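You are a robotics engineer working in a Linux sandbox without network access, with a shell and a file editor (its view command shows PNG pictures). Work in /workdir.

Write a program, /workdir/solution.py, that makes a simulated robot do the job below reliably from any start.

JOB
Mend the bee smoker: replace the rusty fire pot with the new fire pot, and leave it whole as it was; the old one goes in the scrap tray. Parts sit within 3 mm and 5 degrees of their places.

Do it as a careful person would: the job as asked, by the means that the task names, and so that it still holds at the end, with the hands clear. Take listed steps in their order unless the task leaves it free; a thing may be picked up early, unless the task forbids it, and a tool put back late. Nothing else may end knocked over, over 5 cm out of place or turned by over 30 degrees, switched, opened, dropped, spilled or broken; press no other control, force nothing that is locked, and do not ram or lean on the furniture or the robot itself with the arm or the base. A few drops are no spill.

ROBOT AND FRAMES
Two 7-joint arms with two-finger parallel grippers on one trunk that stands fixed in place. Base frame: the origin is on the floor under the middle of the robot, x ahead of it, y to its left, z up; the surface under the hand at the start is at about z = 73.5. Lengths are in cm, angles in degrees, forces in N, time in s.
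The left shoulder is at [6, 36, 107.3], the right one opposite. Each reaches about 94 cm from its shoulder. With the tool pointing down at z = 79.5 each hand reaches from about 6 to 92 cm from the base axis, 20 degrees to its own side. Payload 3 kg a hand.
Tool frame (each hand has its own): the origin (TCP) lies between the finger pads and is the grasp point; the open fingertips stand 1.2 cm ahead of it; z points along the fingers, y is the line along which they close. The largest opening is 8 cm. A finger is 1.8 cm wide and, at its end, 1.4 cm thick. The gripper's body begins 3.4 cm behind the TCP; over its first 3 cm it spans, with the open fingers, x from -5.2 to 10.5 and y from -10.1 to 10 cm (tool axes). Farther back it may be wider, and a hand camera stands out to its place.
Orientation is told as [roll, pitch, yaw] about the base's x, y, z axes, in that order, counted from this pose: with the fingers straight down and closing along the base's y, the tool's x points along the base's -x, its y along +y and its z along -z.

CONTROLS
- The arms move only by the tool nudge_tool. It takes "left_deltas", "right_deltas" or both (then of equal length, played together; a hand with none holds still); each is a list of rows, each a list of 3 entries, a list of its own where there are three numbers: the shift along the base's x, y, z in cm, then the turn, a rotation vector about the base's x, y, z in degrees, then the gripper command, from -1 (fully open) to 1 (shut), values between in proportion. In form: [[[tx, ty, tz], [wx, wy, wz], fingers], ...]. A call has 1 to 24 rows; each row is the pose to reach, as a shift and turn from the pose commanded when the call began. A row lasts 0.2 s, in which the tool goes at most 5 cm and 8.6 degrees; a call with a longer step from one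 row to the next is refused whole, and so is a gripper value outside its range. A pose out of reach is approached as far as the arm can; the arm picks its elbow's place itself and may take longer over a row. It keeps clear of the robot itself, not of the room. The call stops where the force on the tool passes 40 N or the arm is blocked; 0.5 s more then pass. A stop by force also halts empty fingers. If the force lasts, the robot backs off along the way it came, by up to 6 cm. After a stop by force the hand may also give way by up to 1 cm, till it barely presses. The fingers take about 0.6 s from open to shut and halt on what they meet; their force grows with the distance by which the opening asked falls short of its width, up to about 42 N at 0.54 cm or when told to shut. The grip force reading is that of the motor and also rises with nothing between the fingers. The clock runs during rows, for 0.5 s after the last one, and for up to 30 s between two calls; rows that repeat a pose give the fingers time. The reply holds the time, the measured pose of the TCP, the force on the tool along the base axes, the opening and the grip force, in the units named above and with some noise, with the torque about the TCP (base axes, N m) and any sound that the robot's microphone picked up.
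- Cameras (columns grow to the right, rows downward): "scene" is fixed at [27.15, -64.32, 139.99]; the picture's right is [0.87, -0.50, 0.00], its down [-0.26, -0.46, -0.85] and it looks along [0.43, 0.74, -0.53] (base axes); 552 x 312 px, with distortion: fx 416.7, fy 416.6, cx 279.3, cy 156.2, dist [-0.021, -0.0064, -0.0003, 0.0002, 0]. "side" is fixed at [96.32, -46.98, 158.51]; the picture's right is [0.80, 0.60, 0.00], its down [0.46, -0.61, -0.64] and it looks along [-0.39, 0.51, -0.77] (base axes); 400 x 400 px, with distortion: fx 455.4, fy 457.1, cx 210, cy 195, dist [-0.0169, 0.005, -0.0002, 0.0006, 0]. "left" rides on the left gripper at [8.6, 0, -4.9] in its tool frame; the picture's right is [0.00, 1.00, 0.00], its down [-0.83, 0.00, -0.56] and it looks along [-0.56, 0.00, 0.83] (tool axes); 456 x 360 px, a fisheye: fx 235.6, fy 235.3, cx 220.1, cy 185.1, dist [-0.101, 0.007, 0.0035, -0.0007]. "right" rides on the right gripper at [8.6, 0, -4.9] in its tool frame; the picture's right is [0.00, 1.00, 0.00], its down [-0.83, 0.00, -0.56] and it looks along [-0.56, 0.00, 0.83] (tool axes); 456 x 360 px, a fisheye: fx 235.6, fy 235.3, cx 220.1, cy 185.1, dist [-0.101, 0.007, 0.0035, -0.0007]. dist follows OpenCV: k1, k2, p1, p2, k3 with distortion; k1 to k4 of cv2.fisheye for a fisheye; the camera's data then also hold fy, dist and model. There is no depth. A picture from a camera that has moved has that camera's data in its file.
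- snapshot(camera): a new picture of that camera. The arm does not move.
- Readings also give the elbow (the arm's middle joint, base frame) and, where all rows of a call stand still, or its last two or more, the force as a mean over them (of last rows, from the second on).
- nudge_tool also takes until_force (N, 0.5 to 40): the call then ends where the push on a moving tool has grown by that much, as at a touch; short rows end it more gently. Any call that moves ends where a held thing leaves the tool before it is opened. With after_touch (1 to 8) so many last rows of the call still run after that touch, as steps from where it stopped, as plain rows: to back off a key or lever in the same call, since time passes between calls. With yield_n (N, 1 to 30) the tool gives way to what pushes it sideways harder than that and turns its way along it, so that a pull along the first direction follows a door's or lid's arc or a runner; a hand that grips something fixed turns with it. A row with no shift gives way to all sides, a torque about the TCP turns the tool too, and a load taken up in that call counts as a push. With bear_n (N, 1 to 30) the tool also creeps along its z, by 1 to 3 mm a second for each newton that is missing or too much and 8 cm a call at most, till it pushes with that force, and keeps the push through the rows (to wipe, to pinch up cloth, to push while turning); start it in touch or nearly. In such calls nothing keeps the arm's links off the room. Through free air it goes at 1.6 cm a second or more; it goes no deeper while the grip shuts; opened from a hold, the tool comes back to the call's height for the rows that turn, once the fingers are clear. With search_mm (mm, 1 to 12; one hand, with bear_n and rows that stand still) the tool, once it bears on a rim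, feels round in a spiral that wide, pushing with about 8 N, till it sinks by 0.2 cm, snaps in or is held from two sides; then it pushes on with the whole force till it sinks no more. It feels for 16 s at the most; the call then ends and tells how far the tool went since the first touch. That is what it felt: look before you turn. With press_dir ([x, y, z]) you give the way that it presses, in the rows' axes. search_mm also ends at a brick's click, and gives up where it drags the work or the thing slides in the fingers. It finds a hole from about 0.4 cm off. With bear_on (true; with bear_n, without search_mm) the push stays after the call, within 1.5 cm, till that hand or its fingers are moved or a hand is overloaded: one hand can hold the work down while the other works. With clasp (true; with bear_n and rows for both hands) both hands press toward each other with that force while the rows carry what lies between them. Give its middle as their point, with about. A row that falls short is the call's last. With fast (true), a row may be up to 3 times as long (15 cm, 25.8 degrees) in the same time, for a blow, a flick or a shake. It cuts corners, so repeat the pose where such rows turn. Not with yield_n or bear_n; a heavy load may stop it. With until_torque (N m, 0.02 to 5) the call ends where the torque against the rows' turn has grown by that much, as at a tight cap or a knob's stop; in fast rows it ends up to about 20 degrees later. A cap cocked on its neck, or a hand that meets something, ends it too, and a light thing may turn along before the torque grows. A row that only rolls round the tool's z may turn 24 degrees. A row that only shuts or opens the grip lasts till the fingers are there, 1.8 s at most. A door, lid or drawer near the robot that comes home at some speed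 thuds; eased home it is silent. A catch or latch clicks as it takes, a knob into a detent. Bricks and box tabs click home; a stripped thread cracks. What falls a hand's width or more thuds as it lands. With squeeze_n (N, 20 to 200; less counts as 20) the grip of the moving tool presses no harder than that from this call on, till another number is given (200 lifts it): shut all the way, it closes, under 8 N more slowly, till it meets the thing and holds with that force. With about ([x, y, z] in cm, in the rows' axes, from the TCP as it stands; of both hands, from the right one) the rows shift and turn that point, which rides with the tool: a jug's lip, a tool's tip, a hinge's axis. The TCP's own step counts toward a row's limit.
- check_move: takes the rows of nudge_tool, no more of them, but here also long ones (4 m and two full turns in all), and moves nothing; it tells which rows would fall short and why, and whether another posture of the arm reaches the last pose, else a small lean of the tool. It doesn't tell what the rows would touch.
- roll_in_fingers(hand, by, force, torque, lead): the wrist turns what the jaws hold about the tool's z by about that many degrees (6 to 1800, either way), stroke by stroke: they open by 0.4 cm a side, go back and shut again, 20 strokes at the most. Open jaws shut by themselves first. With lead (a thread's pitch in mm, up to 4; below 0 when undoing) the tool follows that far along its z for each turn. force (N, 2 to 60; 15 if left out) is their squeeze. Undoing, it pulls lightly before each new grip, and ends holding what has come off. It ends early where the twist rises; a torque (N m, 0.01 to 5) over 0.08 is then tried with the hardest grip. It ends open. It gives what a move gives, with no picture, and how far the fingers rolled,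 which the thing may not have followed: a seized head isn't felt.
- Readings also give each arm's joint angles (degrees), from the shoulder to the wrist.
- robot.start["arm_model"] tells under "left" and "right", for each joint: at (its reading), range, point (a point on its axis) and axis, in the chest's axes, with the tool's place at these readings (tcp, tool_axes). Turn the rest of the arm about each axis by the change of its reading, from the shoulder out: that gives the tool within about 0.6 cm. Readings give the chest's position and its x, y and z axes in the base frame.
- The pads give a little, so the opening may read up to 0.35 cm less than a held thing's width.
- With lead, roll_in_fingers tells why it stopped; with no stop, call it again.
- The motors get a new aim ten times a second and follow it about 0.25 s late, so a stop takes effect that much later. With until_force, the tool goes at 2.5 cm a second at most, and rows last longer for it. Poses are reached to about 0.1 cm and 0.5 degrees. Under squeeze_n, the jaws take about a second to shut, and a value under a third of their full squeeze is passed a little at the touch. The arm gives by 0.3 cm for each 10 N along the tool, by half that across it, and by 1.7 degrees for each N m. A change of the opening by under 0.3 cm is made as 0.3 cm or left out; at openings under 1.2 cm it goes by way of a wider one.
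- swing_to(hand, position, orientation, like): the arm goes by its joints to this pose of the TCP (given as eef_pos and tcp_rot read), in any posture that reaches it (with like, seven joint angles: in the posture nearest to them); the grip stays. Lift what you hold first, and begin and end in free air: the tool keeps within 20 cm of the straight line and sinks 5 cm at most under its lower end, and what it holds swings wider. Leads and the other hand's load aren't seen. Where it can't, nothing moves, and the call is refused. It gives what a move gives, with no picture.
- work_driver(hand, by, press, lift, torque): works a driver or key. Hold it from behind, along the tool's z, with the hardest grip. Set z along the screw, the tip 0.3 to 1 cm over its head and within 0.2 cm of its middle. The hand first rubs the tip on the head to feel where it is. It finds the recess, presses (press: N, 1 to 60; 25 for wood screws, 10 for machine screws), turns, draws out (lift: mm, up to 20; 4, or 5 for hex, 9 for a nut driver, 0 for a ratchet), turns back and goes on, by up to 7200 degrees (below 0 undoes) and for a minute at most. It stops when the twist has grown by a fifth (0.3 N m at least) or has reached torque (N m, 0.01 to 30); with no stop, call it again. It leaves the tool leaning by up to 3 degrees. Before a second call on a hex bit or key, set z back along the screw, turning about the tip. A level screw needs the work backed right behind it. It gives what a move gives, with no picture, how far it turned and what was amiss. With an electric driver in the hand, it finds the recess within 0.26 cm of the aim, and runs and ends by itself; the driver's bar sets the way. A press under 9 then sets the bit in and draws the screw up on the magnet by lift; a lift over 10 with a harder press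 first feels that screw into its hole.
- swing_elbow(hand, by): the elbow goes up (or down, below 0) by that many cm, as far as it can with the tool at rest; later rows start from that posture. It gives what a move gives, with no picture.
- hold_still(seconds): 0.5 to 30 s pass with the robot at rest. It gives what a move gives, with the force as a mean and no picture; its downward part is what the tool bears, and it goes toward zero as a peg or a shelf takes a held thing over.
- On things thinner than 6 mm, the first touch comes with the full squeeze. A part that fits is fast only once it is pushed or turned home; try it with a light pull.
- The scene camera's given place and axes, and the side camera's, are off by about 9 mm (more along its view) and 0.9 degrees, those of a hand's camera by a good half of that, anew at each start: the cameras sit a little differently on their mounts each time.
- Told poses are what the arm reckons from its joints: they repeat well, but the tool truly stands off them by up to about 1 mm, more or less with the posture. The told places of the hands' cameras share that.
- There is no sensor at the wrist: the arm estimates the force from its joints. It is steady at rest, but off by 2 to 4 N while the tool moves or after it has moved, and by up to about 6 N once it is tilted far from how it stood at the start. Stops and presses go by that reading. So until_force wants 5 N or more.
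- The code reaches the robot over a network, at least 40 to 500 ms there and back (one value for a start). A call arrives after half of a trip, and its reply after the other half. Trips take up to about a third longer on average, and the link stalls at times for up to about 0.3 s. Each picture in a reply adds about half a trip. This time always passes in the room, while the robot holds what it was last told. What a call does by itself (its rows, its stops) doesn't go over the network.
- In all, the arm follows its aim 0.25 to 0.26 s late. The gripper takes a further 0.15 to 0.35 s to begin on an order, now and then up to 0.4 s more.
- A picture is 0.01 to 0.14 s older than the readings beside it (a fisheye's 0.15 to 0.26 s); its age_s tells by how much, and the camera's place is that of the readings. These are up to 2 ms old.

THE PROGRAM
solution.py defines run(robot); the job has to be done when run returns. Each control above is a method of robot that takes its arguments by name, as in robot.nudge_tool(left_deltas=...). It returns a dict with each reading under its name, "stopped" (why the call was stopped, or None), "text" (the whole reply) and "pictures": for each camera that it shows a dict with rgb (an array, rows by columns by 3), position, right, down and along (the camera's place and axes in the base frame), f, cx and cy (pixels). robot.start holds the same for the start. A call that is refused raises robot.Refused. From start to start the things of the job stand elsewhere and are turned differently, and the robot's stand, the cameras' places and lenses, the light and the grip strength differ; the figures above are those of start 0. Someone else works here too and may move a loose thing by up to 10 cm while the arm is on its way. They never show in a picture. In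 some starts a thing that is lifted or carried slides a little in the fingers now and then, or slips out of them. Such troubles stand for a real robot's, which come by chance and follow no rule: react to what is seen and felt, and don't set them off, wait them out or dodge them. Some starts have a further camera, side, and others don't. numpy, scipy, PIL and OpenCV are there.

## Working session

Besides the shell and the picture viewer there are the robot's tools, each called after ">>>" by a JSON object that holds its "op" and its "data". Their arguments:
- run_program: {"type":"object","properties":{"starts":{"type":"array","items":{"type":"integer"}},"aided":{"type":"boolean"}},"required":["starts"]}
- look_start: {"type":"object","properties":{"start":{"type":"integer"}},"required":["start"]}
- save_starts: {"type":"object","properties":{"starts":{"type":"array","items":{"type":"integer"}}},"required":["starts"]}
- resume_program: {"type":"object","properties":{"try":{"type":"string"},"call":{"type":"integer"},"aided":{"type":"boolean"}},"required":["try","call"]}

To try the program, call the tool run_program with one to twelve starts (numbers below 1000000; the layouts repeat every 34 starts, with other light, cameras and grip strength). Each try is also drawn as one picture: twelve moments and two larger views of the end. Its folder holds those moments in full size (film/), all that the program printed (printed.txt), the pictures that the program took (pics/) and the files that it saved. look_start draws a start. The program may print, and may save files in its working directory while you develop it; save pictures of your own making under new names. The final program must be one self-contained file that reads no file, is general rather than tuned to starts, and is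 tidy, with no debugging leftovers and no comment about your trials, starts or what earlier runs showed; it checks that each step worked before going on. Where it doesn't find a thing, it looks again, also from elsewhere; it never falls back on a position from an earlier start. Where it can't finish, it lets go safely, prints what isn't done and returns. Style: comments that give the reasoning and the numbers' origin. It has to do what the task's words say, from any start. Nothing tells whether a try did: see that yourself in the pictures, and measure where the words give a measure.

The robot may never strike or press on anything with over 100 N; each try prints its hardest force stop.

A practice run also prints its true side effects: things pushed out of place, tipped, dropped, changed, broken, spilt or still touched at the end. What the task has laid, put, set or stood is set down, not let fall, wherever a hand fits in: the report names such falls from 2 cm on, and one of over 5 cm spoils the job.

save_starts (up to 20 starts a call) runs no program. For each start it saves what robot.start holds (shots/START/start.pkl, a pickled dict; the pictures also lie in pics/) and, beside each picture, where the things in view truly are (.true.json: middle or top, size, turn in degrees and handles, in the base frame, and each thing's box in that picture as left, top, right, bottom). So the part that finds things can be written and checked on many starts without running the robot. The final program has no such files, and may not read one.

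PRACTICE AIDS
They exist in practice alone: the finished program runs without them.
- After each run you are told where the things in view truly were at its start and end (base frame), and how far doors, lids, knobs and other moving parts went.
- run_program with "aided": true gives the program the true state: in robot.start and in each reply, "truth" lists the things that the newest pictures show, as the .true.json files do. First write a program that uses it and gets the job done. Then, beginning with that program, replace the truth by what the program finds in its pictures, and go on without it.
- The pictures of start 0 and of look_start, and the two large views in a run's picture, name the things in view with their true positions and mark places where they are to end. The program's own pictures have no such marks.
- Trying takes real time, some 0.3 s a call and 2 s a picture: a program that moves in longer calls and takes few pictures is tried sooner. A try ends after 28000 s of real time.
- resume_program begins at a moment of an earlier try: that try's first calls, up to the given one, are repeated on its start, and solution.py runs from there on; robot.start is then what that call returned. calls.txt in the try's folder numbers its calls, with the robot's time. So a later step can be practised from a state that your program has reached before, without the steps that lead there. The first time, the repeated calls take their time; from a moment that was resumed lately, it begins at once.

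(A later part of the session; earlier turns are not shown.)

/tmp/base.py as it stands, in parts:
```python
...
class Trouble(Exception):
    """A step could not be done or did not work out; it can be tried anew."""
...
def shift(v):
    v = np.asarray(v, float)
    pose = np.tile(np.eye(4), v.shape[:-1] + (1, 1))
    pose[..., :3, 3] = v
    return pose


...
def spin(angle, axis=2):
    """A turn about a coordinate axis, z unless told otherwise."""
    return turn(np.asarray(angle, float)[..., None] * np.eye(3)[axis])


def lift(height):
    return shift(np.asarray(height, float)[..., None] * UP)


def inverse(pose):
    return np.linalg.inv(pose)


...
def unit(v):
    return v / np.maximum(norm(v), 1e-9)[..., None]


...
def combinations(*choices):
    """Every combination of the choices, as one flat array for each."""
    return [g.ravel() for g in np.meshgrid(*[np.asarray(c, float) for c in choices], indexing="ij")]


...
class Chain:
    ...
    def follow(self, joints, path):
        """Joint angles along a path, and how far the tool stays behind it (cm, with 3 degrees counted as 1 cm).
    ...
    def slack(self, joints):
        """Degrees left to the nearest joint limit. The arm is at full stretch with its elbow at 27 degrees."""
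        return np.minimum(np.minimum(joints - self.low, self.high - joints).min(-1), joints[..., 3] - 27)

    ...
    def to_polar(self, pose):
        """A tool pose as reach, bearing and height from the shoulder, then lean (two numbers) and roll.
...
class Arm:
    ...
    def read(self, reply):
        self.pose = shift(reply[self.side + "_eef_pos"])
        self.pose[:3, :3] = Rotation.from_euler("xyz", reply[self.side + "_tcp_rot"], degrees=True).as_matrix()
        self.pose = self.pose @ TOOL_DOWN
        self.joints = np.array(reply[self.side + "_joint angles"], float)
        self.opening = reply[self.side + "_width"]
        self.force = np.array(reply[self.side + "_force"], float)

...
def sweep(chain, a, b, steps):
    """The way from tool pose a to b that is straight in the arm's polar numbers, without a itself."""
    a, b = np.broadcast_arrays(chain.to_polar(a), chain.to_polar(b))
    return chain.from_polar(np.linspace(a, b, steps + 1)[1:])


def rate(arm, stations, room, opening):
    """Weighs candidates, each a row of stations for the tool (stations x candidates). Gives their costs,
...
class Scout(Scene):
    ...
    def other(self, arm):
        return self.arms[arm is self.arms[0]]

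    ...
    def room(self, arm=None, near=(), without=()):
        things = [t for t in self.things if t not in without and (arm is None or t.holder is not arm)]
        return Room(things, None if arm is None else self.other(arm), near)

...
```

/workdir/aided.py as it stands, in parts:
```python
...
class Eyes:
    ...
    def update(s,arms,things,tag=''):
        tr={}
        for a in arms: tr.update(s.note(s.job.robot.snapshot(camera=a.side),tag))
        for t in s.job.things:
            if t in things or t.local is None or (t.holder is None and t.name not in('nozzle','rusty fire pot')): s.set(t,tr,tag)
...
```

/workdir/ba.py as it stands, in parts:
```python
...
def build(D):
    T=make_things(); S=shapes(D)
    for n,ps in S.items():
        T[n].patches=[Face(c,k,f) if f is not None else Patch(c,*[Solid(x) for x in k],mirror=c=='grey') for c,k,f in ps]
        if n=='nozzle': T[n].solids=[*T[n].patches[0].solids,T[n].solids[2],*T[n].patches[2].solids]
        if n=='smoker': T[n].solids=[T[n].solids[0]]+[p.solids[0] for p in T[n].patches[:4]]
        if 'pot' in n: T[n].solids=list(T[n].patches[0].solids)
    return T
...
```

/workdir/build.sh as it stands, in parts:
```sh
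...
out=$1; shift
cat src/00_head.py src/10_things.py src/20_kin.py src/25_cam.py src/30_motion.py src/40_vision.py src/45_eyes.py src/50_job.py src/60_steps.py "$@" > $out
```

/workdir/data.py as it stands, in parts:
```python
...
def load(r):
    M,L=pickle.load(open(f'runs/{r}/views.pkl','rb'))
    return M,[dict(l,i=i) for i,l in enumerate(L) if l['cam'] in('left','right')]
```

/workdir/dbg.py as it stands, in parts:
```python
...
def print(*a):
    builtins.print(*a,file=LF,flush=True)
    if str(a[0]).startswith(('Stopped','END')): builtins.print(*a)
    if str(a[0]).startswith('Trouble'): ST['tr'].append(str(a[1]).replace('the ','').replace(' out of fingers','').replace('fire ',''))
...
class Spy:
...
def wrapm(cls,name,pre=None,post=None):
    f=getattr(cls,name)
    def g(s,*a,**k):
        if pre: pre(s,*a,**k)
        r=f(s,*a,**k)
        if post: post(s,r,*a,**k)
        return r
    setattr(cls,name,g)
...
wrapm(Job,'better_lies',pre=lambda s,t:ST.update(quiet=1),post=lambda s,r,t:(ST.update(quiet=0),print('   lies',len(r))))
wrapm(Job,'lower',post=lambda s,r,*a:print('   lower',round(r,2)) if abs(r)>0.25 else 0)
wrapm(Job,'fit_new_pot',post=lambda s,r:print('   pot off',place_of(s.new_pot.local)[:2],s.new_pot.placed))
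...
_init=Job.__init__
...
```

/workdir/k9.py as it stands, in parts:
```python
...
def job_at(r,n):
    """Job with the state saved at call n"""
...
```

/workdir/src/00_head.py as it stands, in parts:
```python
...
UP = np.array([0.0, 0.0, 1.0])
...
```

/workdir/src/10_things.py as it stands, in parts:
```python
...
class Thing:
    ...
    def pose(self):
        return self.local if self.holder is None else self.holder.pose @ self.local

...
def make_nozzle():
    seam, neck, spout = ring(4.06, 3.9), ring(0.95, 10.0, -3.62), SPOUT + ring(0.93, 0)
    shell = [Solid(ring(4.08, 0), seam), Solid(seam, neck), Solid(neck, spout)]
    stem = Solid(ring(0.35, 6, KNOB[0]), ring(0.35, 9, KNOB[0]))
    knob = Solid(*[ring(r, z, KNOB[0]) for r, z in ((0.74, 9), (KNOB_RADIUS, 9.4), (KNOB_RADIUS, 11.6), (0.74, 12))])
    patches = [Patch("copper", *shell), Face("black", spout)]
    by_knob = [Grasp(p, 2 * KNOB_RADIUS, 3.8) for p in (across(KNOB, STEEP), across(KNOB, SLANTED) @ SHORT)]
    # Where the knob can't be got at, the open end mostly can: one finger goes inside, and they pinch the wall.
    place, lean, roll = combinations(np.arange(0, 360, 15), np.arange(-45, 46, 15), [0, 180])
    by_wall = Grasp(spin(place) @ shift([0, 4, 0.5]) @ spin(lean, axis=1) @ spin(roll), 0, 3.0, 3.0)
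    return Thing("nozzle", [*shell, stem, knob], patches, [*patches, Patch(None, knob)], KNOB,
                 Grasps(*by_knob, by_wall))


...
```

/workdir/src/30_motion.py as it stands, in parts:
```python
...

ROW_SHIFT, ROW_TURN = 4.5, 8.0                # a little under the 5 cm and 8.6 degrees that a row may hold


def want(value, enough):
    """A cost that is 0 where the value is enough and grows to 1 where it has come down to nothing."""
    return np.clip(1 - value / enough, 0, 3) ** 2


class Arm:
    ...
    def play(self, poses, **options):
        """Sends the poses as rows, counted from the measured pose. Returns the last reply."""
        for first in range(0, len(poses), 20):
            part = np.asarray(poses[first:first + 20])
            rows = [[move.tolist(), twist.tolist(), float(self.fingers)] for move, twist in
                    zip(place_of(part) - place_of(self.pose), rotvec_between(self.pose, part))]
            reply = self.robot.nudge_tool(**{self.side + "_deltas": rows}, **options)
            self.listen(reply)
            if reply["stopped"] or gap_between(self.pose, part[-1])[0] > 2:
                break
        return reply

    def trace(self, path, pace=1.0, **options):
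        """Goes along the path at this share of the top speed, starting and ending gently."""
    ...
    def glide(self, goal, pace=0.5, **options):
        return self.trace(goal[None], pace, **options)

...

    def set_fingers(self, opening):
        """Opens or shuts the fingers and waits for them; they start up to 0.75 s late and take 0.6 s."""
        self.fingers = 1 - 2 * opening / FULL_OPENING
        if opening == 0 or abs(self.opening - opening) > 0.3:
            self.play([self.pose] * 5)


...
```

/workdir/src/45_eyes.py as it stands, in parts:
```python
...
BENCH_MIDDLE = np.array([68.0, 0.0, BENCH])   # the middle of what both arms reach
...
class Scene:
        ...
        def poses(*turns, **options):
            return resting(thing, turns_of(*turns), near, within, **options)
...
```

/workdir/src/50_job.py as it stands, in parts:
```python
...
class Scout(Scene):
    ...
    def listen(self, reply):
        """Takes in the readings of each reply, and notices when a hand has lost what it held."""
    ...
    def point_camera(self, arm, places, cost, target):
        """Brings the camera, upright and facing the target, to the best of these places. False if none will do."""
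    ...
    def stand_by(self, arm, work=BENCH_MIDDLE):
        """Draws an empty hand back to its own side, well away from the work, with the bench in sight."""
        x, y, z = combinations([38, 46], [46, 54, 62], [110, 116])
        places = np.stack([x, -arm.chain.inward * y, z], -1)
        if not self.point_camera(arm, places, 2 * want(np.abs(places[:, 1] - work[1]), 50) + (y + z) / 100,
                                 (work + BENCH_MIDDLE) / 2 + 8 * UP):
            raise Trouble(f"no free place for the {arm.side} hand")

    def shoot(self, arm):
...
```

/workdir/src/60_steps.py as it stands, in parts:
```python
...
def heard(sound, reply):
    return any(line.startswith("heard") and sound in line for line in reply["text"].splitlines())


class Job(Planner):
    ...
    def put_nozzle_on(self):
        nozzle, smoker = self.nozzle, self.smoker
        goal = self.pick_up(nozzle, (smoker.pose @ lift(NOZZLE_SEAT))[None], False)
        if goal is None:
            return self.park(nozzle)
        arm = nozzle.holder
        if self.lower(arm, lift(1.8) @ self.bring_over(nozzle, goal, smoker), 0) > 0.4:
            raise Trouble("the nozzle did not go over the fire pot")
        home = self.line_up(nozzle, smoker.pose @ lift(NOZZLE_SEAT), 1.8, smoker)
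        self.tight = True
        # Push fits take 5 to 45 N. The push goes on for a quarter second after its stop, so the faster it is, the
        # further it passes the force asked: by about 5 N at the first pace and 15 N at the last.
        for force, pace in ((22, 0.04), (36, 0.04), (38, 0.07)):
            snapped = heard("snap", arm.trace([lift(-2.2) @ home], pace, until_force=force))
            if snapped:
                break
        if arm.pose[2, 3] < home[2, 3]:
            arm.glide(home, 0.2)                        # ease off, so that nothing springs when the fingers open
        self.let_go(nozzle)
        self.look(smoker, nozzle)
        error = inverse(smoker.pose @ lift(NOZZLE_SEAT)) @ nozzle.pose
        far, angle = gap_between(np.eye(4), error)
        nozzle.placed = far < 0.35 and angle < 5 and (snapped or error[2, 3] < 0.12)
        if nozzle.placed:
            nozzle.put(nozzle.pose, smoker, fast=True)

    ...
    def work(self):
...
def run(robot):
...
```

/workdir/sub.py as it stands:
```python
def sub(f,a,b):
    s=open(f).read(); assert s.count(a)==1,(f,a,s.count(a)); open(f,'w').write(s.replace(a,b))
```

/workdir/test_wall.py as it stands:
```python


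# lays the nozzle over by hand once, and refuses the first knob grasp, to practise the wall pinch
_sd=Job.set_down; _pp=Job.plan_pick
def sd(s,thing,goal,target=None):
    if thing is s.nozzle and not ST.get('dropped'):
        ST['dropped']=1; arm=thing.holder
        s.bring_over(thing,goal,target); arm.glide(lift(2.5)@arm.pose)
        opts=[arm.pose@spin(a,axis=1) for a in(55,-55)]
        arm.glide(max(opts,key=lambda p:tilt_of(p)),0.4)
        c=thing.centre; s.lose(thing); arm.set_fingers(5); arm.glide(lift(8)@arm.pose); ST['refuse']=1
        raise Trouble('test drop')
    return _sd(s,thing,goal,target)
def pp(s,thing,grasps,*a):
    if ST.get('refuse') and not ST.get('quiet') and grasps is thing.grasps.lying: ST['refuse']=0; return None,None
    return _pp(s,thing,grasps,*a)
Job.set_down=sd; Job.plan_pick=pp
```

```bash
cd /workdir && for s in 110 113 128 102; do echo == $s; grep -v "locate leaflet" runs/028_start$s/log.txt | cut -c1-170 | head -62; done
```

```text
== 110
survey  [call 0 t 0 view 2]
      locate smoker 0.76 share 0.55 col 0.45 n 715 [79.7 -4.6 79.9] 0
take_nozzle_off  [call 17 t 41 view 10]
      call 30 t 78.6  ['heard: pop']
park nozzle [call 35 t 87 view 16]
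Trouble: test drop
regroup  [call 45 t 113 view 18]
find nozzle [call 48 t 121 view 18]
      locate nozzle 0.93 share 0.68 col 0.76 n 82 [77.3  5.1 76.4] 111
      locate nozzle 1.13 share 0.78 col 0.84 n 204 [72.9  2.2 76.5] 111
   found nozzle [72.86  2.16 76.47] tilt 111
      locate nozzle 0.80 share 0.51 col 0.72 n 117 [77.5  4.5 76.5] 111
park nozzle [call 56 t 138 view 24]
   lies 12
   pick nozzle left (135, 0)
Trouble: the fingers missed the nozzle
regroup  [call 64 t 187 view 26]
      locate rusty fire pot 0.61 share 0.60 col 0.31 n 63 [78.3 -1.5 81.2] 0
park nozzle [call 70 t 198 view 28]
   pick nozzle None None
   lies 12
   pick nozzle left (135, 0)
Trouble: the fingers missed the nozzle
regroup  [call 79 t 245 view 30]
      OFF look view 31 nozzle  [0.04 0.25 0.27] yaw 0 tilt 112 believed 109.6
      OFF look view 31 rusty fire pot  [ 0.11  0.27 -0.05] yaw 0 tilt 0 believed 0.1
park nozzle [call 85 t 256 view 32]
   pick nozzle right (90, 2.28)
      call 93 t 283.8 stopped in row 6 (right hand): the held thing left the tool; the commanded pose is now the []
Trouble: the nozzle slipped out of the fingers
regroup  [call 93 t 284 view 34]
find nozzle [call 96 t 292 view 34]
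      locate nozzle 0.95 share 0.73 col 0.76 n 111 [67.2  2.5 75.3] 138
      locate nozzle 1.21 share 0.86 col 0.84 n 214 [66.7  1.6 76.5] 111
   found nozzle [66.66  1.62 76.47] tilt 111
      locate nozzle 0.95 share 0.84 col 0.48 n 172 [66.7  1.5 76.3] 112
park nozzle [call 105 t 310 view 40]
   pick nozzle right (90, 2.28)
      call 117 t 347.9 stopped in row 5 (right hand): the held thing left the tool; the commanded pose is now the ['heard: thud']
Trouble: the nozzle slipped out of the fingers
regroup  [call 117 t 348 view 44]
find nozzle [call 120 t 356 view 44]
      locate nozzle 0.91 share 0.77 col 0.61 n 117 [63.3 -1.2 75.8] 122
      locate nozzle 1.26 share 0.93 col 0.83 n 209 [63.  -1.4 76.5] 112
   found nozzle [62.99 -1.42 76.46] tilt 112
      locate nozzle 1.23 share 0.91 col 0.84 n 162 [63.  -1.4 76.5] 112
      locate rusty fire pot 0.64 share 0.67 col 0.32 n 54 [78.7 -0.9 81.2] 0
park nozzle [call 128 t 371 view 50]
   pick nozzle left (90, 2.28)
      locate nozzle 0.62 share 0.38 col 0.56 n 177 [68.2  2.6 77.3] 90
      call 142 t 416.5 stopped in row 16 (left hand): the held thing left the tool; the commanded pose is now the []
Trouble: the nozzle slipped out of the fingers
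regroup  [call 142 t 416 view 54]
find nozzle [call 146 t 426 view 54]
      locate nozzle 0.96 share 0.80 col 0.64 n 121 [55.9 -7.9 76. ] 119
      locate nozzle 1.23 share 0.89 col 0.83 n 207 [55.8 -8.  76.4] 111
   found nozzle [55.77 -8.01 76.45] tilt 111
      locate nozzle 1.17 share 0.87 col 0.80 n 157 [55.7 -8.1 76.5] 112
      locate rusty fire pot 0.51 share 0.58 col 0.32 n 31 [78.6 -1.1 81.1] 0
Trouble: the rusty fire pot is not where it was
regroup  [call 154 t 442 view 60]
find rusty fire pot [call 156 t 454 view 60]
== 113
survey  [call 0 t 0 view 2]
take_nozzle_off  [call 17 t 38 view 10]
      call 32 t 76.6  ['heard: pop']
park nozzle [call 37 t 85 view 16]
Trouble: test drop
regroup  [call 48 t 111 view 18]
find nozzle [call 51 t 119 view 18]
      locate nozzle 1.18 share 0.95 col 0.73 n 123 [47.4  4.6 76.5] 112
      locate nozzle 1.21 share 0.87 col 0.83 n 207 [47.3  4.6 76.5] 111
   found nozzle [47.34  4.58 76.47] tilt 111
      locate nozzle 1.14 share 0.88 col 0.73 n 160 [47.3  4.6 76.5] 112
park nozzle [call 59 t 133 view 24]
   lies 12
   pick nozzle right (135, 0)
Trouble: the fingers missed the nozzle
regroup  [call 68 t 174 view 26]
      locate nozzle 0.08 share 0.18 col -0.15 n 136 [ 42.2 -12.5  76.5] 111
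Trouble: the nozzle is not where it was
regroup  [call 74 t 186 view 28]
find nozzle [call 74 t 186 view 28]
      locate nozzle 1.15 share 0.93 col 0.70 n 123 [ 43.5 -20.1  76.5] 111
      locate nozzle 1.26 share 0.92 col 0.85 n 209 [ 43.5 -20.   76.5] 111
   found nozzle [ 43.54 -20.02  76.47] tilt 111
      locate nozzle 1.16 share 0.89 col 0.77 n 149 [ 43.5 -19.9  76.5] 111
      locate rusty fire pot 0.68 share 0.59 col 0.56 n 44 [67.9  0.3 81.2] 0
park nozzle [call 82 t 205 view 34]
   pick nozzle left (90, 2.28)
   lower 0.38
scrap_old_pot  [call 106 t 263 view 42]
   pick rusty fire pot left (0, 5.84)
      OFF look view 47 scrap tray  [-0.14  0.26  0.01] yaw -0.1 tilt 0 believed 0.0
fit_new_pot  [call 126 t 302 view 48]
   pick new fire pot left (0, 5.84)
   pot off [-0.01 -0.09] True
put_nozzle_on  [call 148 t 347 view 54]
   pick nozzle left (0, 2.28)
      push 22 z 95.86 [-1.3, 0.2, -2.0] True
      call 168 t 393.4 stopped in row 17 (left hand): the force on the tool changed by as much as was asked; the  ['heard: snap']
      push 36 z 95.72 [-2.9, 0.5, 1.5] True
   nozzle off [0.06 0.02 0.13] [0.79 0.79 0.13] True
Done: the rusty fire pot is in the scrap tray, the new one is in the can, and the nozzle is back on.
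END nozzle [ 0.32 -0.03  0.1 ] yaw 1.0 tilt 1 cpu 113 ['test drop', 'fingers missed nozzle', 'nozzle is not where it was']
== 128
survey  [call 0 t 0 view 2]
take_nozzle_off  [call 20 t 56 view 10]
      locate smoker 0.79 share 0.59 col 0.43 n 868 [ 80.7 -17.   79.9] 0
      call 34 t 97.0  ['heard: pop']
      OFF look view 15 nozzle held [ 0.13  0.25 -0.09] yaw -0.2 tilt 1 believed 1.3
park nozzle [call 39 t 108 view 16]
Trouble: test drop
regroup  [call 52 t 139 view 18]
Trouble: no free place for the left hand
regroup  [call 54 t 142 view 18]
find nozzle [call 58 t 153 view 18]
      locate nozzle 1.12 share 0.86 col 0.77 n 110 [ 64.1 -18.1  76.5] 112
      locate nozzle 1.28 share 0.96 col 0.82 n 201 [ 64.  -17.9  76.5] 112
   found nozzle [ 63.98 -17.86  76.46] tilt 112
      locate nozzle 1.20 share 0.92 col 0.79 n 138 [ 64.  -17.9  76.5] 111
park nozzle [call 66 t 169 view 24]
   lies 12
   pick nozzle right (135, 0)
Trouble: the fingers missed the nozzle
regroup  [call 73 t 206 view 26]
      OFF look view 27 nozzle  [-0.23  0.25  0.02] yaw 0 tilt 112 believed 111.5
      OFF look view 27 rusty fire pot  [ 0.07  0.4  -0.04] yaw 0 tilt 0 believed 0.1
park nozzle [call 78 t 215 view 28]
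   pick nozzle None None
   lies 12
   pick nozzle right (135, 0)
      OFF look view 29 nozzle  [-0.25 -0.08  0.02] yaw 0 tilt 112 believed 111.5
Trouble: the fingers missed the nozzle
regroup  [call 87 t 255 view 30]
      OFF look view 31 nozzle  [-0.26  0.24  0.05] yaw 0 tilt 112 believed 111.4
      OFF look view 31 rusty fire pot  [ 0.02  0.42 -0.04] yaw 0 tilt 0 believed 0.1
park nozzle [call 93 t 267 view 32]
   pick nozzle right (90, 2.28)
   lower 0.27
scrap_old_pot  [call 114 t 314 view 40]
   pick rusty fire pot right (0, 5.84)
fit_new_pot  [call 133 t 353 view 46]
   pick new fire pot right (0, 5.84)
   pot off [0.05 0.06] True
put_nozzle_on  [call 155 t 400 view 52]
   pick nozzle right (0, 2.28)
      call 176 t 454.2  ['heard: snap']
      push 22 z 95.69 [-0.8, -1.6, 22.1] False
      call 177 t 455.7 stopped in row 3 (right hand): the force on the tool passed its limit at 40 N (the reading []
      push 22 z 95.08 [-0.6, 1.3, 2.9] True
      push 36 z 95.07 [-1.0, -1.6, 24.6] False
      call 179 t 460.8 stopped in row 7 (right hand): the force on the tool passed its limit at 44 N (the reading []
      push 38 z 95.07 [0.0, -0.1, 4.7] True
   nozzle off [ 0.13 -0.05  0.03] [-0.33 -0.11 -0.63] True
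Done: the rusty fire pot is in the scrap tray, the new one is in the can, and the nozzle is back on.
END nozzle [ 0.07 -0.01  0.  ] yaw -1.0 tilt 0 cpu 124 ['test drop', 'no free place for left hand', 'fingers missed nozzle', 'fingers missed nozzle']
== 102
survey  [call 0 t 0 view 2]
take_nozzle_off  [call 18 t 42 view 10]
      call 33 t 82.4  ['heard: pop']
park nozzle [call 38 t 93 view 16]
Trouble: test drop
regroup  [call 50 t 122 view 18]
find nozzle [call 53 t 130 view 18]
      locate nozzle 1.11 share 0.88 col 0.78 n 90 [68.6 -6.  77.3] 90
      locate nozzle 1.20 share 0.87 col 0.84 n 193 [67.9 -6.2 76.5] 112
   found nozzle [67.89 -6.16 76.47] tilt 112
      locate nozzle 1.15 share 0.91 col 0.80 n 136 [67.7 -6.2 76.8] 112
park nozzle [call 61 t 145 view 24]
   lies 12
   pick nozzle right (135, 0)
Trouble: the fingers missed the nozzle
regroup  [call 68 t 188 view 26]
      call 71 t 196.5  ['heard: thud']
      OFF look view 27 nozzle  [-1.68 -0.63 -0.68] yaw 0 tilt 112 believed 90.0
park nozzle [call 73 t 196 view 28]
   pick nozzle None None
   lies 12
   pick nozzle right (135, 0)
Trouble: the nozzle has been moved
regroup  [call 77 t 232 view 30]
park nozzle [call 82 t 245 view 32]
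   pick nozzle None None
   lies 12
   pick nozzle right (135, 0)
Trouble: the fingers missed the nozzle
regroup  [call 89 t 282 view 34]
      call 92 t 291.4  ['heard: thud']
      OFF look view 35 nozzle  [-2.27 -0.61  0.05] yaw 0 tilt 112 believed 111.7
park nozzle [call 95 t 292 view 36]
   pick nozzle right (90, 2.28)
Trouble: the nozzle has been moved
regroup  [call 98 t 302 view 38]
park nozzle [call 103 t 316 view 40]
   pick nozzle right (90, 2.28)
   lower 0.39
scrap_old_pot  [call 123 t 362 view 48]
   pick rusty fire pot right (12, 5.84)
fit_new_pot  [call 143 t 403 view 54]
   pick new fire pot right (0, 5.84)
      call 158 t 439.3 stopped in row 5 (right hand): the held thing left the tool; the commanded pose is now the []
Trouble: the new fire pot slipped out of the fingers
regroup  [call 158 t 439 view 58]
find new fire pot [call 163 t 454 view 58]
      locate new fire pot 0.80 share 0.90 col 0.25 n 61 [ 74.4 -14.3  81.2] 0
      locate new fire pot 1.07 share 0.77 col 0.80 n 137 [ 74.3 -14.4  81.2] 0
   found new fire pot [ 74.35 -14.35  81.15] tilt 0
fit_new_pot  [call 171 t 466 view 64]
   pick new fire pot right (0, 5.84)
   pot off [ 0.06 -0.02] True
put_nozzle_on  [call 192 t 510 view 70]
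   pick nozzle right (0, 2.28)
      call 210 t 554.8 stopped in row 20 (right hand): the force on the tool changed by as much as was asked; the ['heard: snap']
      push 22 z 95.69 [-1.0, 0.7, 1.3] True
   nozzle off [ 0.06  0.03 -0.02] [-0.2  -0.02 -0.02] True
Done: the rusty fire pot is in the scrap tray, the new one is in the can, and the nozzle is back on.
END nozzle [0.07 0.01 0.  ] yaw 0.0 tilt 0 cpu 205 ['test drop', 'fingers missed nozzle', 'nozzle has been moved', 'fingers missed nozzle', 'nozzle has been moved', 'new 
```

```bash
cd /workdir && grep -v "locate leaflet" runs/028_start110/log.txt | cut -c1-170 | sed -n '62,110p'; sed -n 60,66p runs/028_start110/calls.txt | cut -c1-400; grep -h "END" runs/02[67]*/log.txt | cut -c1-70; grep -h "nozzle off" runs/02[67]*/log.txt
```

```text
find rusty fire pot [call 156 t 454 view 60]
      locate rusty fire pot 0.67 share 0.75 col 0.24 n 56 [78.3 -1.4 81.2] 0
      locate rusty fire pot 1.18 share 0.88 col 0.82 n 135 [78.6 -1.  81.2] 0
   found rusty fire pot [78.62 -0.99 81.15] tilt 0
      locate nozzle 1.16 share 0.89 col 0.75 n 139 [55.7 -8.  76.4] 112
park nozzle [call 164 t 467 view 66]
   pick nozzle left (55, 2.28)
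   lower 0.49
scrap_old_pot  [call 188 t 524 view 74]
   pick rusty fire pot right (25, 5.84)
Trouble: no free place for the left hand
regroup  [call 188 t 524 view 74]
Trouble: no free place for the left hand
regroup  [call 190 t 530 view 74]
Trouble: no free place for the left hand
regroup  [call 192 t 534 view 74]
Trouble: no free place for the left hand
regroup  [call 192 t 534 view 74]
Trouble: no free place for the left hand
regroup  [call 192 t 534 view 74]
Trouble: no free place for the left hand
regroup  [call 192 t 534 view 74]
Trouble: no free place for the left hand
regroup  [call 192 t 534 view 74]
Trouble: no free place for the left hand
regroup  [call 192 t 534 view 74]
Trouble: no free place for the left hand
regroup  [call 192 t 534 view 74]
Trouble: no free place for the left hand
regroup  [call 192 t 534 view 74]
Trouble: no free place for the left hand
regroup  [call 192 t 534 view 74]
Trouble: no free place for the left hand
regroup  [call 192 t 534 view 74]
Trouble: no free place for the left hand
regroup  [call 192 t 534 view 74]
Trouble: no free place for the left hand
regroup  [call 192 t 534 view 74]
Trouble: no free place for the left hand
regroup  [call 192 t 534 view 74]
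Trouble: no free place for the left hand
regroup  [call 192 t 534 view 74]
Trouble: no free place for the left hand
regroup  [call 192 t 534 view 74]
Trouble: no free place for the left hand
regroup  [call 192 t 534 view 74]
Trouble: no free place for the left hand
regroup  [call 192 t 534 view 74]
Trouble: no free place for the left hand
60 173.3 s snapshot
61 179.9 s nudge_tool
62 182.4 s nudge_tool
63 184.8 s nudge_tool
64 187.0 s nudge_tool
65 188.7 s nudge_tool
66 190.5 s nudge_tool
END nozzle [ 0.08 -0.02  0.  ] yaw -1.0 tilt 0 cpu 61 ['rusty pot slip
END nozzle [0.12 0.03 0.  ] yaw -1.0 tilt 0 cpu 48 []
END nozzle [ 0.05 -0.02  0.  ] yaw 0.0 tilt 0 cpu 52 []
END nozzle [0.1  0.02 0.  ] yaw 0.0 tilt 0 cpu 55 ['nozzle has been mo
END nozzle [ 0.14 -0.02  0.  ] yaw -1.0 tilt 0 cpu 62 ['nozzle slipped
END nozzle [ 0.16 -0.04  0.  ] yaw 1.0 tilt 0 cpu 52 []
END nozzle [ 0.12 -0.01  0.  ] yaw 1.0 tilt 1 cpu 45 []
END nozzle [0.16 0.05 0.  ] yaw 0.0 tilt 0 cpu 54 ['new pot slipped']
END nozzle [ 0.07 -0.01  0.  ] yaw 1.0 tilt 0 cpu 49 []
END nozzle [0.13 0.02 0.1 ] yaw 0.0 tilt 1 cpu 44 []
END nozzle [0.12 0.02 0.  ] yaw 0.0 tilt 1 cpu 73 ['new pot slipped', 
END nozzle [ 0.09 -0.05  0.  ] yaw 0.0 tilt 0 cpu 59 ['new pot slipped
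END nozzle [0.08 0.08 0.  ] yaw 1.0 tilt 0 cpu 65 ['rusty pot slipped'
END nozzle [0.1  0.01 0.  ] yaw 0.0 tilt 0 cpu 73 ['rusty pot slipped'
END nozzle [ 14.91  -8.11 -14.5 ] yaw 152.0 tilt 112 cpu 320 ['nozzle 
END nozzle [0.11 0.   0.  ] yaw 0.0 tilt 0 cpu 56 []
END nozzle [0.2  0.03 0.  ] yaw 1.0 tilt 1 cpu 58 ['nozzle has been mo
END nozzle [ 0.08 -0.09  0.  ] yaw -1.0 tilt 0 cpu 56 []
END nozzle [ 0.12 -0.04  0.  ] yaw 1.0 tilt 0 cpu 61 ['nozzle has been
END nozzle [0.07 0.02 0.  ] yaw 2.0 tilt 0 cpu 61 ['rusty pot has been
END nozzle [ 0.1  -0.03  0.  ] yaw 1.0 tilt 1 cpu 55 []
END nozzle [ 0.07 -0.07  0.  ] yaw 1.0 tilt 0 cpu 78 ['new pot slipped
END nozzle [0.17 0.08 0.1 ] yaw 1.0 tilt 1 cpu 92 ['nozzle is not wher
END nozzle [0.12 0.02 0.  ] yaw 0.0 tilt 1 cpu 59 []
   nozzle off [ 0.05 -0.05  0.04] [-0.34 -0.19 -0.74] True
   nozzle off [0.03 0.07 0.02] [-0.32 -0.   -0.5 ] True
   nozzle off [ 0.03  0.08 -0.05] [-0.33  0.12 -0.1 ] True
   nozzle off [0.06 0.05 0.06] [ 0.2   0.04 -0.39] True
   nozzle off [0.04 0.04 0.  ] [-0.16 -0.02 -0.09] True
   nozzle off [ 0.09  0.05 -0.  ] [-0.05  0.04  0.82] True
   nozzle off [0.1  0.06 0.08] [0.56 0.4  0.7 ] True
   nozzle off [0.03 0.05 0.01] [-0.13 -0.02 -0.1 ] True
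   nozzle off [ 0.05  0.01 -0.04] [0.17 0.13 0.11] True
   nozzle off [ 0.14 -0.01  0.1 ] [ 0.37  0.97 -0.2 ] True
   nozzle off [ 0.07  0.04 -0.02] [ 0.62  0.44 -0.31] True
   nozzle off [0.08 0.02 0.01] [-0.08 -0.2   0.31] True
   nozzle off [0.05 0.05 0.07] [0.05 0.37 0.47] True
   nozzle off [0.07 0.02 0.01] [-0.01 -0.    0.55] True
   nozzle off [ 0.03 -0.02  0.08] [0.52 0.07 0.57] True
   nozzle off [0.06 0.08 0.05] [0.58 0.49 0.62] True
   nozzle off [0.02 0.01 0.03] [-0.29 -0.01 -0.75] True
   nozzle off [0.02 0.1  0.01] [-0.22  0.03 -0.11] True
   nozzle off [0.14 0.03 0.03] [0.24 0.24 0.92] True
   nozzle off [0.06 0.01 0.1 ] [ 0.79  0.21 -0.04] True
   nozzle off [ 0.03  0.07 -0.04] [-0.01  0.12  0.19] True
   nozzle off [0.13 0.08 0.07] [ 1.01  0.27 -0.12] True
   nozzle off [ 0.1  -0.02  0.06] [ 0.54 -0.02  0.14] True
```

```bash
cd /workdir && export OMP_NUM_THREADS=1 OPENBLAS_NUM_THREADS=1 && cat > k19.py <<'EOF'
__name__='x'
exec(open('k9.py').read())
for r,n,side in(('028_start110',188,'left'),):
    J,arms,L=job_at(r,n); arm=arms[side]; c=arm.chain
    print('low',c.low,'\nhigh',c.high)
    for l in L[::2]: print(l['i'],l['tag'],l['arms'][side]['joints'],c.to_polar(l['arms'][side]['pose']).round())
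    print(arm.pose, J.other(arm).pose)
    x, y, z = combinations([38, 46], [46, 54, 62], [110, 116]); places = np.stack([x, -c.inward * y, z], -1)
    target=(J.old_pot.centre+BENCH_MIDDLE)/2+8*UP
    along = unit(target - places); right = unit(np.cross(UP, along)); cameras = shift(places)
    cameras[:, :3, :3] = np.stack([right, np.cross(along, right), along], -1); st = cameras @ inverse(arm.mount)
    print(rate(arm,st[None],J.room(arm),8)[0])
    way,lag=c.follow(arm.joints,sweep(c,arm.pose,st,8)); print(way[-1],lag[-1],c.slack(way[-1])); print(way[:,0]); print(c.to_polar(st[0]))
M,L=load('028_start128')
for l in L[10:22]: print(l['i'],l['tag'],l['arms']['left']['joints'],c.to_polar(l['arms']['left']['pose']).round())
EOF
python k19.py
```

```text
low [-164.  -99. -164.    6. -164.  -33. -209.] 
high [164.  99. 164. 174. 164. 179. 119.]
0 start [ 13.8  -5.2   4.9 115.1   0.5  70.1  18.4] [ 53. -19.   6.   0.   0.  19.]
2 survey [ 13.5 -24.9 -21.5 143.   20.5  53.3 -82.8] [ 44.   1.   2. -24. -11. -66.]
4 survey [35.4 43.  -6.2 54.8  3.4 82.1 48.4] [ 76. -32.  -0.   1.  -0.  50.]
6 survey [ 28.4  16.7  -1.4 105.1   0.5  42.5  -0.1] [ 68. -27.  -3.   0. -16.   0.]
8 survey [  8.7 -24.9 -18.  143.7  28.3  51.3 -85.1] [ 45.   2.   3. -28. -15. -62.]
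10 take_nozzle_off [  8.7 -24.9 -18.  143.7  28.3  51.3 -85.1] [ 45.   2.   3. -28. -15. -62.]
12 take_nozzle_off [ 30.5  42.7  -5.2  71.   13.9  43.3 -22.9] [ 82. -28.  -6.  -6. -24. -14.]
14 take_nozzle_off [ 30.6  44.9  -5.   73.   16.2  38.3 -24.8] [ 82. -28.  -9.  -7. -25. -14.]
16 park [ 38.   31.1   0.1 116.2  19.8   7.8 -25.9] [ 68. -36. -20.  -4. -25.  -9.]
18 find [ 18.  -27.  -27.6 143.4  16.1  54.  -81.3] [ 44.   3.   2. -25. -10. -68.]
20 find [ 41.7  31.7 -13.5  84.3   7.1  64.3  53.5] [ 71. -31.  -7.   1.  -1.  57.]
22 find [ 18.   27.7  -1.5  89.8   1.6  62.1 -48.1] [ 69. -17.  -7.  -1.  -0. -47.]
24 park [26.6 38.6 -9.4 95.3 40.9 47.  65.1] [ 70. -22. -20. -22.  -8.  97.]
26 regroup [ 28.6 -30.5 -37.4 143.8   8.9  52.5 -75.6] [ 44.   3.   2. -25. -10. -68.]
28 park [ 41.9  40.2 -28.4  97.3  54.3  53.5  55.3] [ 68. -22. -20. -23.  -7.  94.]
30 regroup [ 48.1 -42.6 -54.3 143.7 -11.8  52.9 -59.7] [ 44.   3.   2. -25. -10. -68.]
32 park [ 48.  -42.6 -54.2 143.7 -11.8  52.9 -59.6] [ 44.   3.   2. -25. -10. -68.]
34 find [ 48.  -42.6 -54.2 143.7 -11.8  52.9 -59.6] [ 44.   3.   2. -25. -10. -68.]
36 find [ 74.7  22.8 -41.2 106.4  16.9  56.7  47.3] [ 63. -37.  -8.   1.  -0.  58.]
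38 find [ 52.5  17.6 -33.6 110.8  12.9  54.7 -56.5] [ 61. -21.  -8.  -1.  -0. -48.]
40 park [ 33.8 -33.1 -42.2 144.    5.3  52.2 -73.4] [ 44.   3.   2. -25. -10. -69.]
42 park [ 33.8 -33.1 -42.2 144.    5.3  52.2 -73.4] [ 44.   3.   2. -25. -10. -69.]
44 find [ 33.8 -33.1 -42.2 144.    5.3  52.2 -73.4] [ 44.   3.   2. -25. -10. -68.]
46 find [ 33.8 -33.1 -42.2 144.    5.3  52.2 -73.4] [ 44.   3.   2. -25. -10. -69.]
48 find [ 33.8 -33.  -42.2 144.    5.3  52.2 -73.4] [ 44.   3.   2. -25. -10. -68.]
50 park [ 56.7  46.1 -18.7  95.2 -13.8  37.5 105.4] [ 69. -37. -26.  21.  -6.  88.]
52 park [ 56.5  50.5 -18.8  93.9 -13.6  34.5 106.6] [ 69. -37. -30.  21.  -6.  88.]
54 find [ -2.9 -24.   -8.5 142.6  27.   57.4 -90. ] [ 44.   3.   2. -25. -10. -68.]
56 find [ -2.9 -23.9  -8.6 142.6  26.9  57.5 -90. ] [ 44.   3.   2. -25. -10. -68.]
58 find [ -2.9 -23.9  -8.5 142.6  26.9  57.5 -90. ] [ 44.   3.   2. -25. -10. -68.]
60 find [ -2.9 -23.9  -8.5 142.5  26.9  57.5 -90. ] [ 44.   3.   2. -25. -10. -68.]
62 find [ -2.9 -24.   -8.5 142.6  26.9  57.5 -90. ] [ 44.   3.   2. -25. -10. -68.]
64 find [ -2.9 -23.9  -8.5 142.5  26.9  57.5 -90. ] [ 44.   3.   2. -25. -10. -68.]
66 park [ 32.9  63.5  38.   77.1 -84.9  95.  -34.1] [ 68. -45. -26.  57.   2. -82.]
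68 park [ 33.8  67.7  37.2  73.8 -86.   94.  -33.3] [ 68. -45. -30.  56.   2. -82.]
70 park [ -15.5   56.2   38.1  105.8 -101.2  -21.9   33.2] [ 64. -36. -20. -35. -43. -39.]
72 park [ -13.2   49.8   35.7  106.5 -101.8  -24.9   38.9] [ 64. -36. -17. -35. -44. -39.]
[[-0.14  0.97  0.22 57.93]
 [ 0.54  0.26 -0.8  -1.93]
 [-0.83  0.01 -0.56 90.42]
 [ 0.    0.    0.    1.  ]] [[ -0.43  -0.87   0.22  42.3 ]
 [ -0.78   0.49   0.4  -37.43]
 [ -0.45  -0.    -0.89 109.7 ]
 [  0.     0.     0.     1.  ]]
[inf inf inf inf inf inf inf inf inf inf inf inf]
[[ -30.89  -11.05   -2.02  127.53 -129.38  -33.     65.23]
 [ -20.82  -13.33   -8.45  116.12 -136.24  -33.     78.51]
 [ -76.01   -4.95   33.61  111.27 -154.5   -33.     78.45]
 [ -36.35   -9.41  -11.2   110.5  -133.88  -33.     67.73]
 [-111.65   20.15   74.97  102.19 -164.    -33.     80.26]
 [-114.98   -7.28   54.21   94.91 -161.71  -33.     74.9 ]
 [ -63.46    3.94   39.55  110.12 -135.29  -33.     71.34]
 [ -58.48   -0.08   33.58   99.89 -138.11  -33.     81.41]
 [ -82.85   17.93   60.34   99.35 -162.8   -33.     88.  ]
 [ -91.51    7.47   56.91   93.92 -139.    -33.     77.36]
 [ -82.76   27.01   55.22   84.99 -164.    -33.     83.33]
 [ -69.86   10.74   34.55   70.01 -164.    -33.     94.74]] [26.27 33.38 36.33 42.73 32.77 56.51 26.16 35.83 27.57 42.18 36.52 47.71] [0. 0. 0. 0. 0. 0. 0. 0. 0. 0. 0. 0.]
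[[ -17.09   40.27   32.12  111.84 -105.53  -28.31   45.15]
 [ -20.18   31.37   28.24  116.24 -109.86  -32.23   51.33]
 [ -25.14   23.7    26.9   119.56 -116.22  -33.     58.23]
 [ -31.98   16.64   27.75  122.18 -122.86  -33.     64.76]
 [ -39.67    9.65   29.22  124.39 -128.2   -33.     69.68]
 [ -45.47    2.38   28.01  126.24 -131.56  -33.     72.21]
 [ -43.99   -4.8    18.3   128.12 -130.48  -33.     68.97]
 [ -30.89  -11.05   -2.02  127.53 -129.38  -33.     65.23]]
[ 37.16   5.2    3.32 -28.03 -17.34 -58.43]
10 take_nozzle_off [ -1.5 -24.1  -9.4 142.7  34.3  56.  -91.8] [ 45.   1.   3. -30. -14. -64.]
11 take_nozzle_off [ -1.5 -24.1  -9.4 142.7  34.3  56.  -91.8] [ 45.   1.   3. -30. -14. -64.]
12 take_nozzle_off [ 37.3  57.2  -5.9  53.2  11.9  30.3 -10. ] [ 90. -34.  -6.  -2. -40.  -4.]
13 take_nozzle_off [ 37.3  57.2  -5.9  53.2  11.9  30.3 -10. ] [ 90. -34.  -6.  -2. -40.  -4.]
14 take_nozzle_off [37.4 59.9 -5.5 53.7 11.2 26.9 -8. ] [ 90. -34.  -9.  -2. -40.  -2.]
15 take_nozzle_off [37.4 59.9 -5.5 53.7 11.2 26.9 -8. ] [ 90. -34.  -9.  -2. -40.  -2.]
16 park [48.7 45.5 -1.5 99.3 12.9 -6.  -9.9] [ 77. -46. -20.   1. -41.   1.]
17 park [48.7 45.5 -1.5 99.3 12.9 -6.  -9.9] [ 77. -46. -20.   1. -41.   1.]
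18 find [ 20.2 -26.  -28.2 142.8  16.1  52.9 -80.2] [ 44.   2.   2. -24. -10. -67.]
19 find [ 20.2 -26.  -28.2 142.8  16.1  52.9 -80.2] [ 44.   2.   2. -24. -10. -67.]
20 find [ 20.2 -26.  -28.2 142.8  16.1  52.9 -80.2] [ 44.   2.   2. -24. -10. -67.]
21 find [ 20.2 -26.  -28.2 142.7  16.1  52.9 -80.2] [ 44.   2.   2. -24. -10. -67.]
```

```bash
cd /workdir && cat > e2.py <<'EOF'
from sub import sub
T,V,E,J,S,M='src/10_things.py','src/40_vision.py','src/45_eyes.py','src/50_job.py','src/60_steps.py','src/30_motion.py'
sub(J,'''        if not self.point_camera(arm, places, 2 * want(np.abs(places[:, 1] - work[1]), 50) + (y + z) / 100,
                                 (work + BENCH_MIDDLE) / 2 + 8 * UP):
            raise Trouble(f"no free place for the {arm.side} hand")
''','''        cost, target = 2 * want(np.abs(places[:, 1] - work[1]), 50) + (y + z) / 100, (work + BENCH_MIDDLE) / 2 + 8 * UP
        if not self.point_camera(arm, places, cost, target):
            arm.unwind()
            if not self.point_camera(arm, places, cost, target):
                raise Trouble(f"no free place for the {arm.side} hand")
''')
sub(M,'''    def set_fingers(self, opening):''','''    def unwind(self):
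        """Swings back to the posture of the start, from a wrist that has folded so that no straight way leads out.
        It first goes up to the height of the start, where the swing passes over everything."""
        place, angles, joints = (self.robot.start[self.side + key] for key in ("_eef_pos", "_tcp_rot", "_joint angles"))
        self.glide(lift(max(place[2] - self.pose[2, 3], 0)) @ self.pose)
        self.listen(self.robot.swing_to(hand=self.side, position=place, orientation=angles, like=joints))

    def set_fingers(self, opening):''')
EOF
python e2.py
cat > mkres.py <<'EOF'
"""mkres.py run call statecall 'code' : builds a solution.py that goes on from a saved state"""
import sys,pickle,base64,subprocess,numpy as np
r,n=sys.argv[1],int(sys.argv[2]); code=sys.argv[3] if len(sys.argv)>3 else ''
M,L=pickle.load(open(f'runs/{r}/views.pkl','rb')); st=pickle.load(open(f'runs/{r}/state_{n}.pkl','rb'))
from scipy.spatial.transform import Rotation
start=dict(arm_model=M,pictures={l['cam']:{k:v for k,v in l['pic'].items() if k!='rgb'} for l in L[:2]})
for s,a in L[0]['arms'].items():
    start.update({s+'_eef_pos':a['pose'][:3,3].tolist(),s+'_tcp_rot':[0,0,0],s+'_joint angles':a['joints'].tolist(),s+'_width':8,s+'_force':[0,0,0]})
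blob=base64.b64encode(pickle.dumps((start,st))).decode()
open('/tmp/res.py','w').write(f'''

import base64
START,STATE=pickle.loads(base64.b64decode("{blob}"))
def survey(s):
    s.listen(s.robot.hold_still(seconds=0.5))
    arms={{a.side:a for a in s.arms}}; by={{t.name:t for t in s.things}}; st=STATE
    for k,a in arms.items(): a.mount=st['mounts'][k]; a.fingers=st['fingers'][k]
    for t in s.things:
        loc,h,t.fast,t.flat,t.placed=st['state'][t.name]; t.local=loc; t.holder=None if not h else arms[h] if h in arms else by[h]
        if t.held: t.holder.grasp=t.grasps.standing
    s.not_bench,s.taken_at,s.tight=st['not_bench'],st['taken_at'],st['tight']; s.last_seen={{by[k]:v for k,v in st['last_seen'].items()}}
    {code}
Job.survey=survey
_si=Spy.__init__
def si(s,r):
    _si(s,r); s.start=dict(r.start,**START); ST['n']={n}
Spy.__init__=si
Job.__init__=lambda s,robot:(_init(s,robot),ST.update(job=s))[0]
''')
subprocess.run(['./build.sh','solution.py','dbg.py','/tmp/res.py'])
EOF
python mkres.py 028_start110 192 && python -c "import ast;ast.parse(open('solution.py').read())"
```

```text
(no output)
```

>>> {"op": "resume_program", "data": {"try": "028_start110", "call": 192, "aided": true}}

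```text
start 110: the program ran to its end; ended at 762 s after 106 calls; force stops 0; side effects: none; picture: runs/029_start110/film.png
truly, at the start (base frame, cm): bee smoker middle [79.6, -4.7, 79.9], turned -72.0 degrees; new fire pot middle [63.5, -23.0, 80.7], turned -141.0 degrees; smoker nozzle middle [78.4, -0.9, 91.0], turned -72.0 degrees; porch scrap top [71.3, 20.7, 73.9], turned -106.0 degrees; scrap tray middle [71.3, 20.7, 75.0], turned -106.0 degrees
truly, at the end (base frame, cm): bee smoker middle [79.7, -4.3, 79.9], turned -75.0 degrees; new fire pot middle [78.8, -0.8, 81.2], turned -112.0 degrees; smoker nozzle middle [78.7, -0.4, 91.0], turned -75.0 degrees; rusty fire pot middle [71.4, 21.0, 81.2], turned -19.0 degrees; porch scrap top [71.3, 20.9, 73.9], turned -105.0 degrees
END nozzle [0.07 0.04 0.  ] yaw 0.0 tilt 0 cpu 43 ['new pot slipped', 'nozzle has been moved']
```

```bash
cd /workdir && cat > e3.py <<'EOF'
from sub import sub
T,V,E,J,S,M='src/10_things.py','src/40_vision.py','src/45_eyes.py','src/50_job.py','src/60_steps.py','src/30_motion.py'
sub(M,'''        for first in range(0, len(poses), 20):
            part = np.asarray(poses[first:first + 20])
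''','''        for first in range(0, len(poses), CALL_ROWS):
            part = np.asarray(poses[first:first + CALL_ROWS])
''')
sub(M,'''degrees that a row may hold
''','''degrees that a row may hold
CALL_ROWS = 24
''')
sub(S,'''        # further it passes the force asked: by about 5 N at the first pace and 15 N at the last.
        for force, pace in ((22, 0.04), (36, 0.04), (38, 0.07)):
            snapped = heard("snap", arm.trace([lift(-2.2) @ home], pace, until_force=force))
''','''        # further it passes the force asked: by about 5 N at the first pace and 15 N at the last. It aims beyond
        # the seat, since the arm gives by 0.3 cm for each 10 N.
        for force, pace, beyond in ((22, 0.04, 1.5), (36, 0.04, 2.1), (38, 0.07, 2.2)):
            snapped = heard("snap", arm.trace([lift(-beyond) @ home], pace, until_force=force))
''')
sub(T,'@ spin(roll), 0, 3.0, 3.0)','@ spin(roll), 0.5, 3.0, 3.0)')
sub('dbg.py',"wrapm(Job,'lower'","wrapm(Arm,'set_fingers',post=lambda s,r,o:print('   shut',s.opening) if o==0 and s.opening<2 else 0)\nwrapm(Arm,'unwind',pre=lambda s:print('   UNWIND',s.side))\nwrapm(Job,'lower'")
sub('mkres.py',"'dbg.py','/tmp/res.py'","'dbg.py','test_wall.py','/tmp/res.py'")
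sub('mkres.py',"    {code}","    ST['dropped']=1; {code}")
EOF
python e3.py; python mkres.py 028_start113 59 "ST['refuse']=1"
```

```text
(no output)
```

>>> {"op": "resume_program", "data": {"try": "028_start113", "call": 59, "aided": true}}

```text
start 113: the program ran to its end; ended at 390 s after 114 calls; force stops 0; side effects: none; picture: runs/030_start113/film.png
truly, at the start (base frame, cm): bee smoker middle [71.2, -2.3, 79.9], turned -39.0 degrees; new fire pot middle [55.4, -9.1, 80.7], turned 126.0 degrees; smoker nozzle middle [68.1, 0.2, 91.0], turned -39.0 degrees; porch scrap top [82.0, 26.3, 73.9], turned -54.0 degrees
truly, at the end (base frame, cm): bee smoker middle [70.5, -1.9, 79.9], turned -38.0 degrees; new fire pot middle [67.6, 0.3, 81.2], turned 129.0 degrees; smoker nozzle middle [67.4, 0.6, 91.0], turned -37.0 degrees; rusty fire pot middle [82.1, 26.1, 81.2], turned -9.0 degrees; porch scrap top [82.0, 26.3, 73.9], turned -54.0 degrees
END nozzle [0.12 0.06 0.  ] yaw 1.0 tilt 1 cpu 54 []
```

```bash
cd /workdir && grep -v "locate leaflet" runs/030_start113/log.txt | cut -c1-170 | head -50
```

```text
park nozzle [call 60 t 138 view 0]
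   lies 12
   pick nozzle right (135, 0.5)
   shut 0.44
park nozzle [call 82 t 199 view 8]
   pick nozzle left (90, 2.28)
scrap_old_pot  [call 104 t 247 view 16]
   pick rusty fire pot left (0, 5.84)
      OFF look view 19 scrap tray  [-0.12  0.23  0.01] yaw 0.0 tilt 0 believed 0.0
      OFF look view 21 scrap tray  [-0.14  0.27  0.01] yaw 0.1 tilt 0 believed 0.0
fit_new_pot  [call 121 t 282 view 22]
   pick new fire pot left (0, 5.84)
   pot off [-0.05  0.03] True
put_nozzle_on  [call 143 t 327 view 28]
   pick nozzle left (0, 2.28)
      call 165 t 376.4 stopped in row 20 (left hand): the force on the tool changed by as much as was asked; the  ['heard: snap']
      push 22 z 95.72 [0.1, -1.9, -3.7] True
   nozzle off [ 0.07 -0.02 -0.02] [0.35 0.52 0.44] True
Done: the rusty fire pot is in the scrap tray, the new one is in the can, and the nozzle is back on.
END nozzle [0.12 0.06 0.  ] yaw 1.0 tilt 1 cpu 54 []
```

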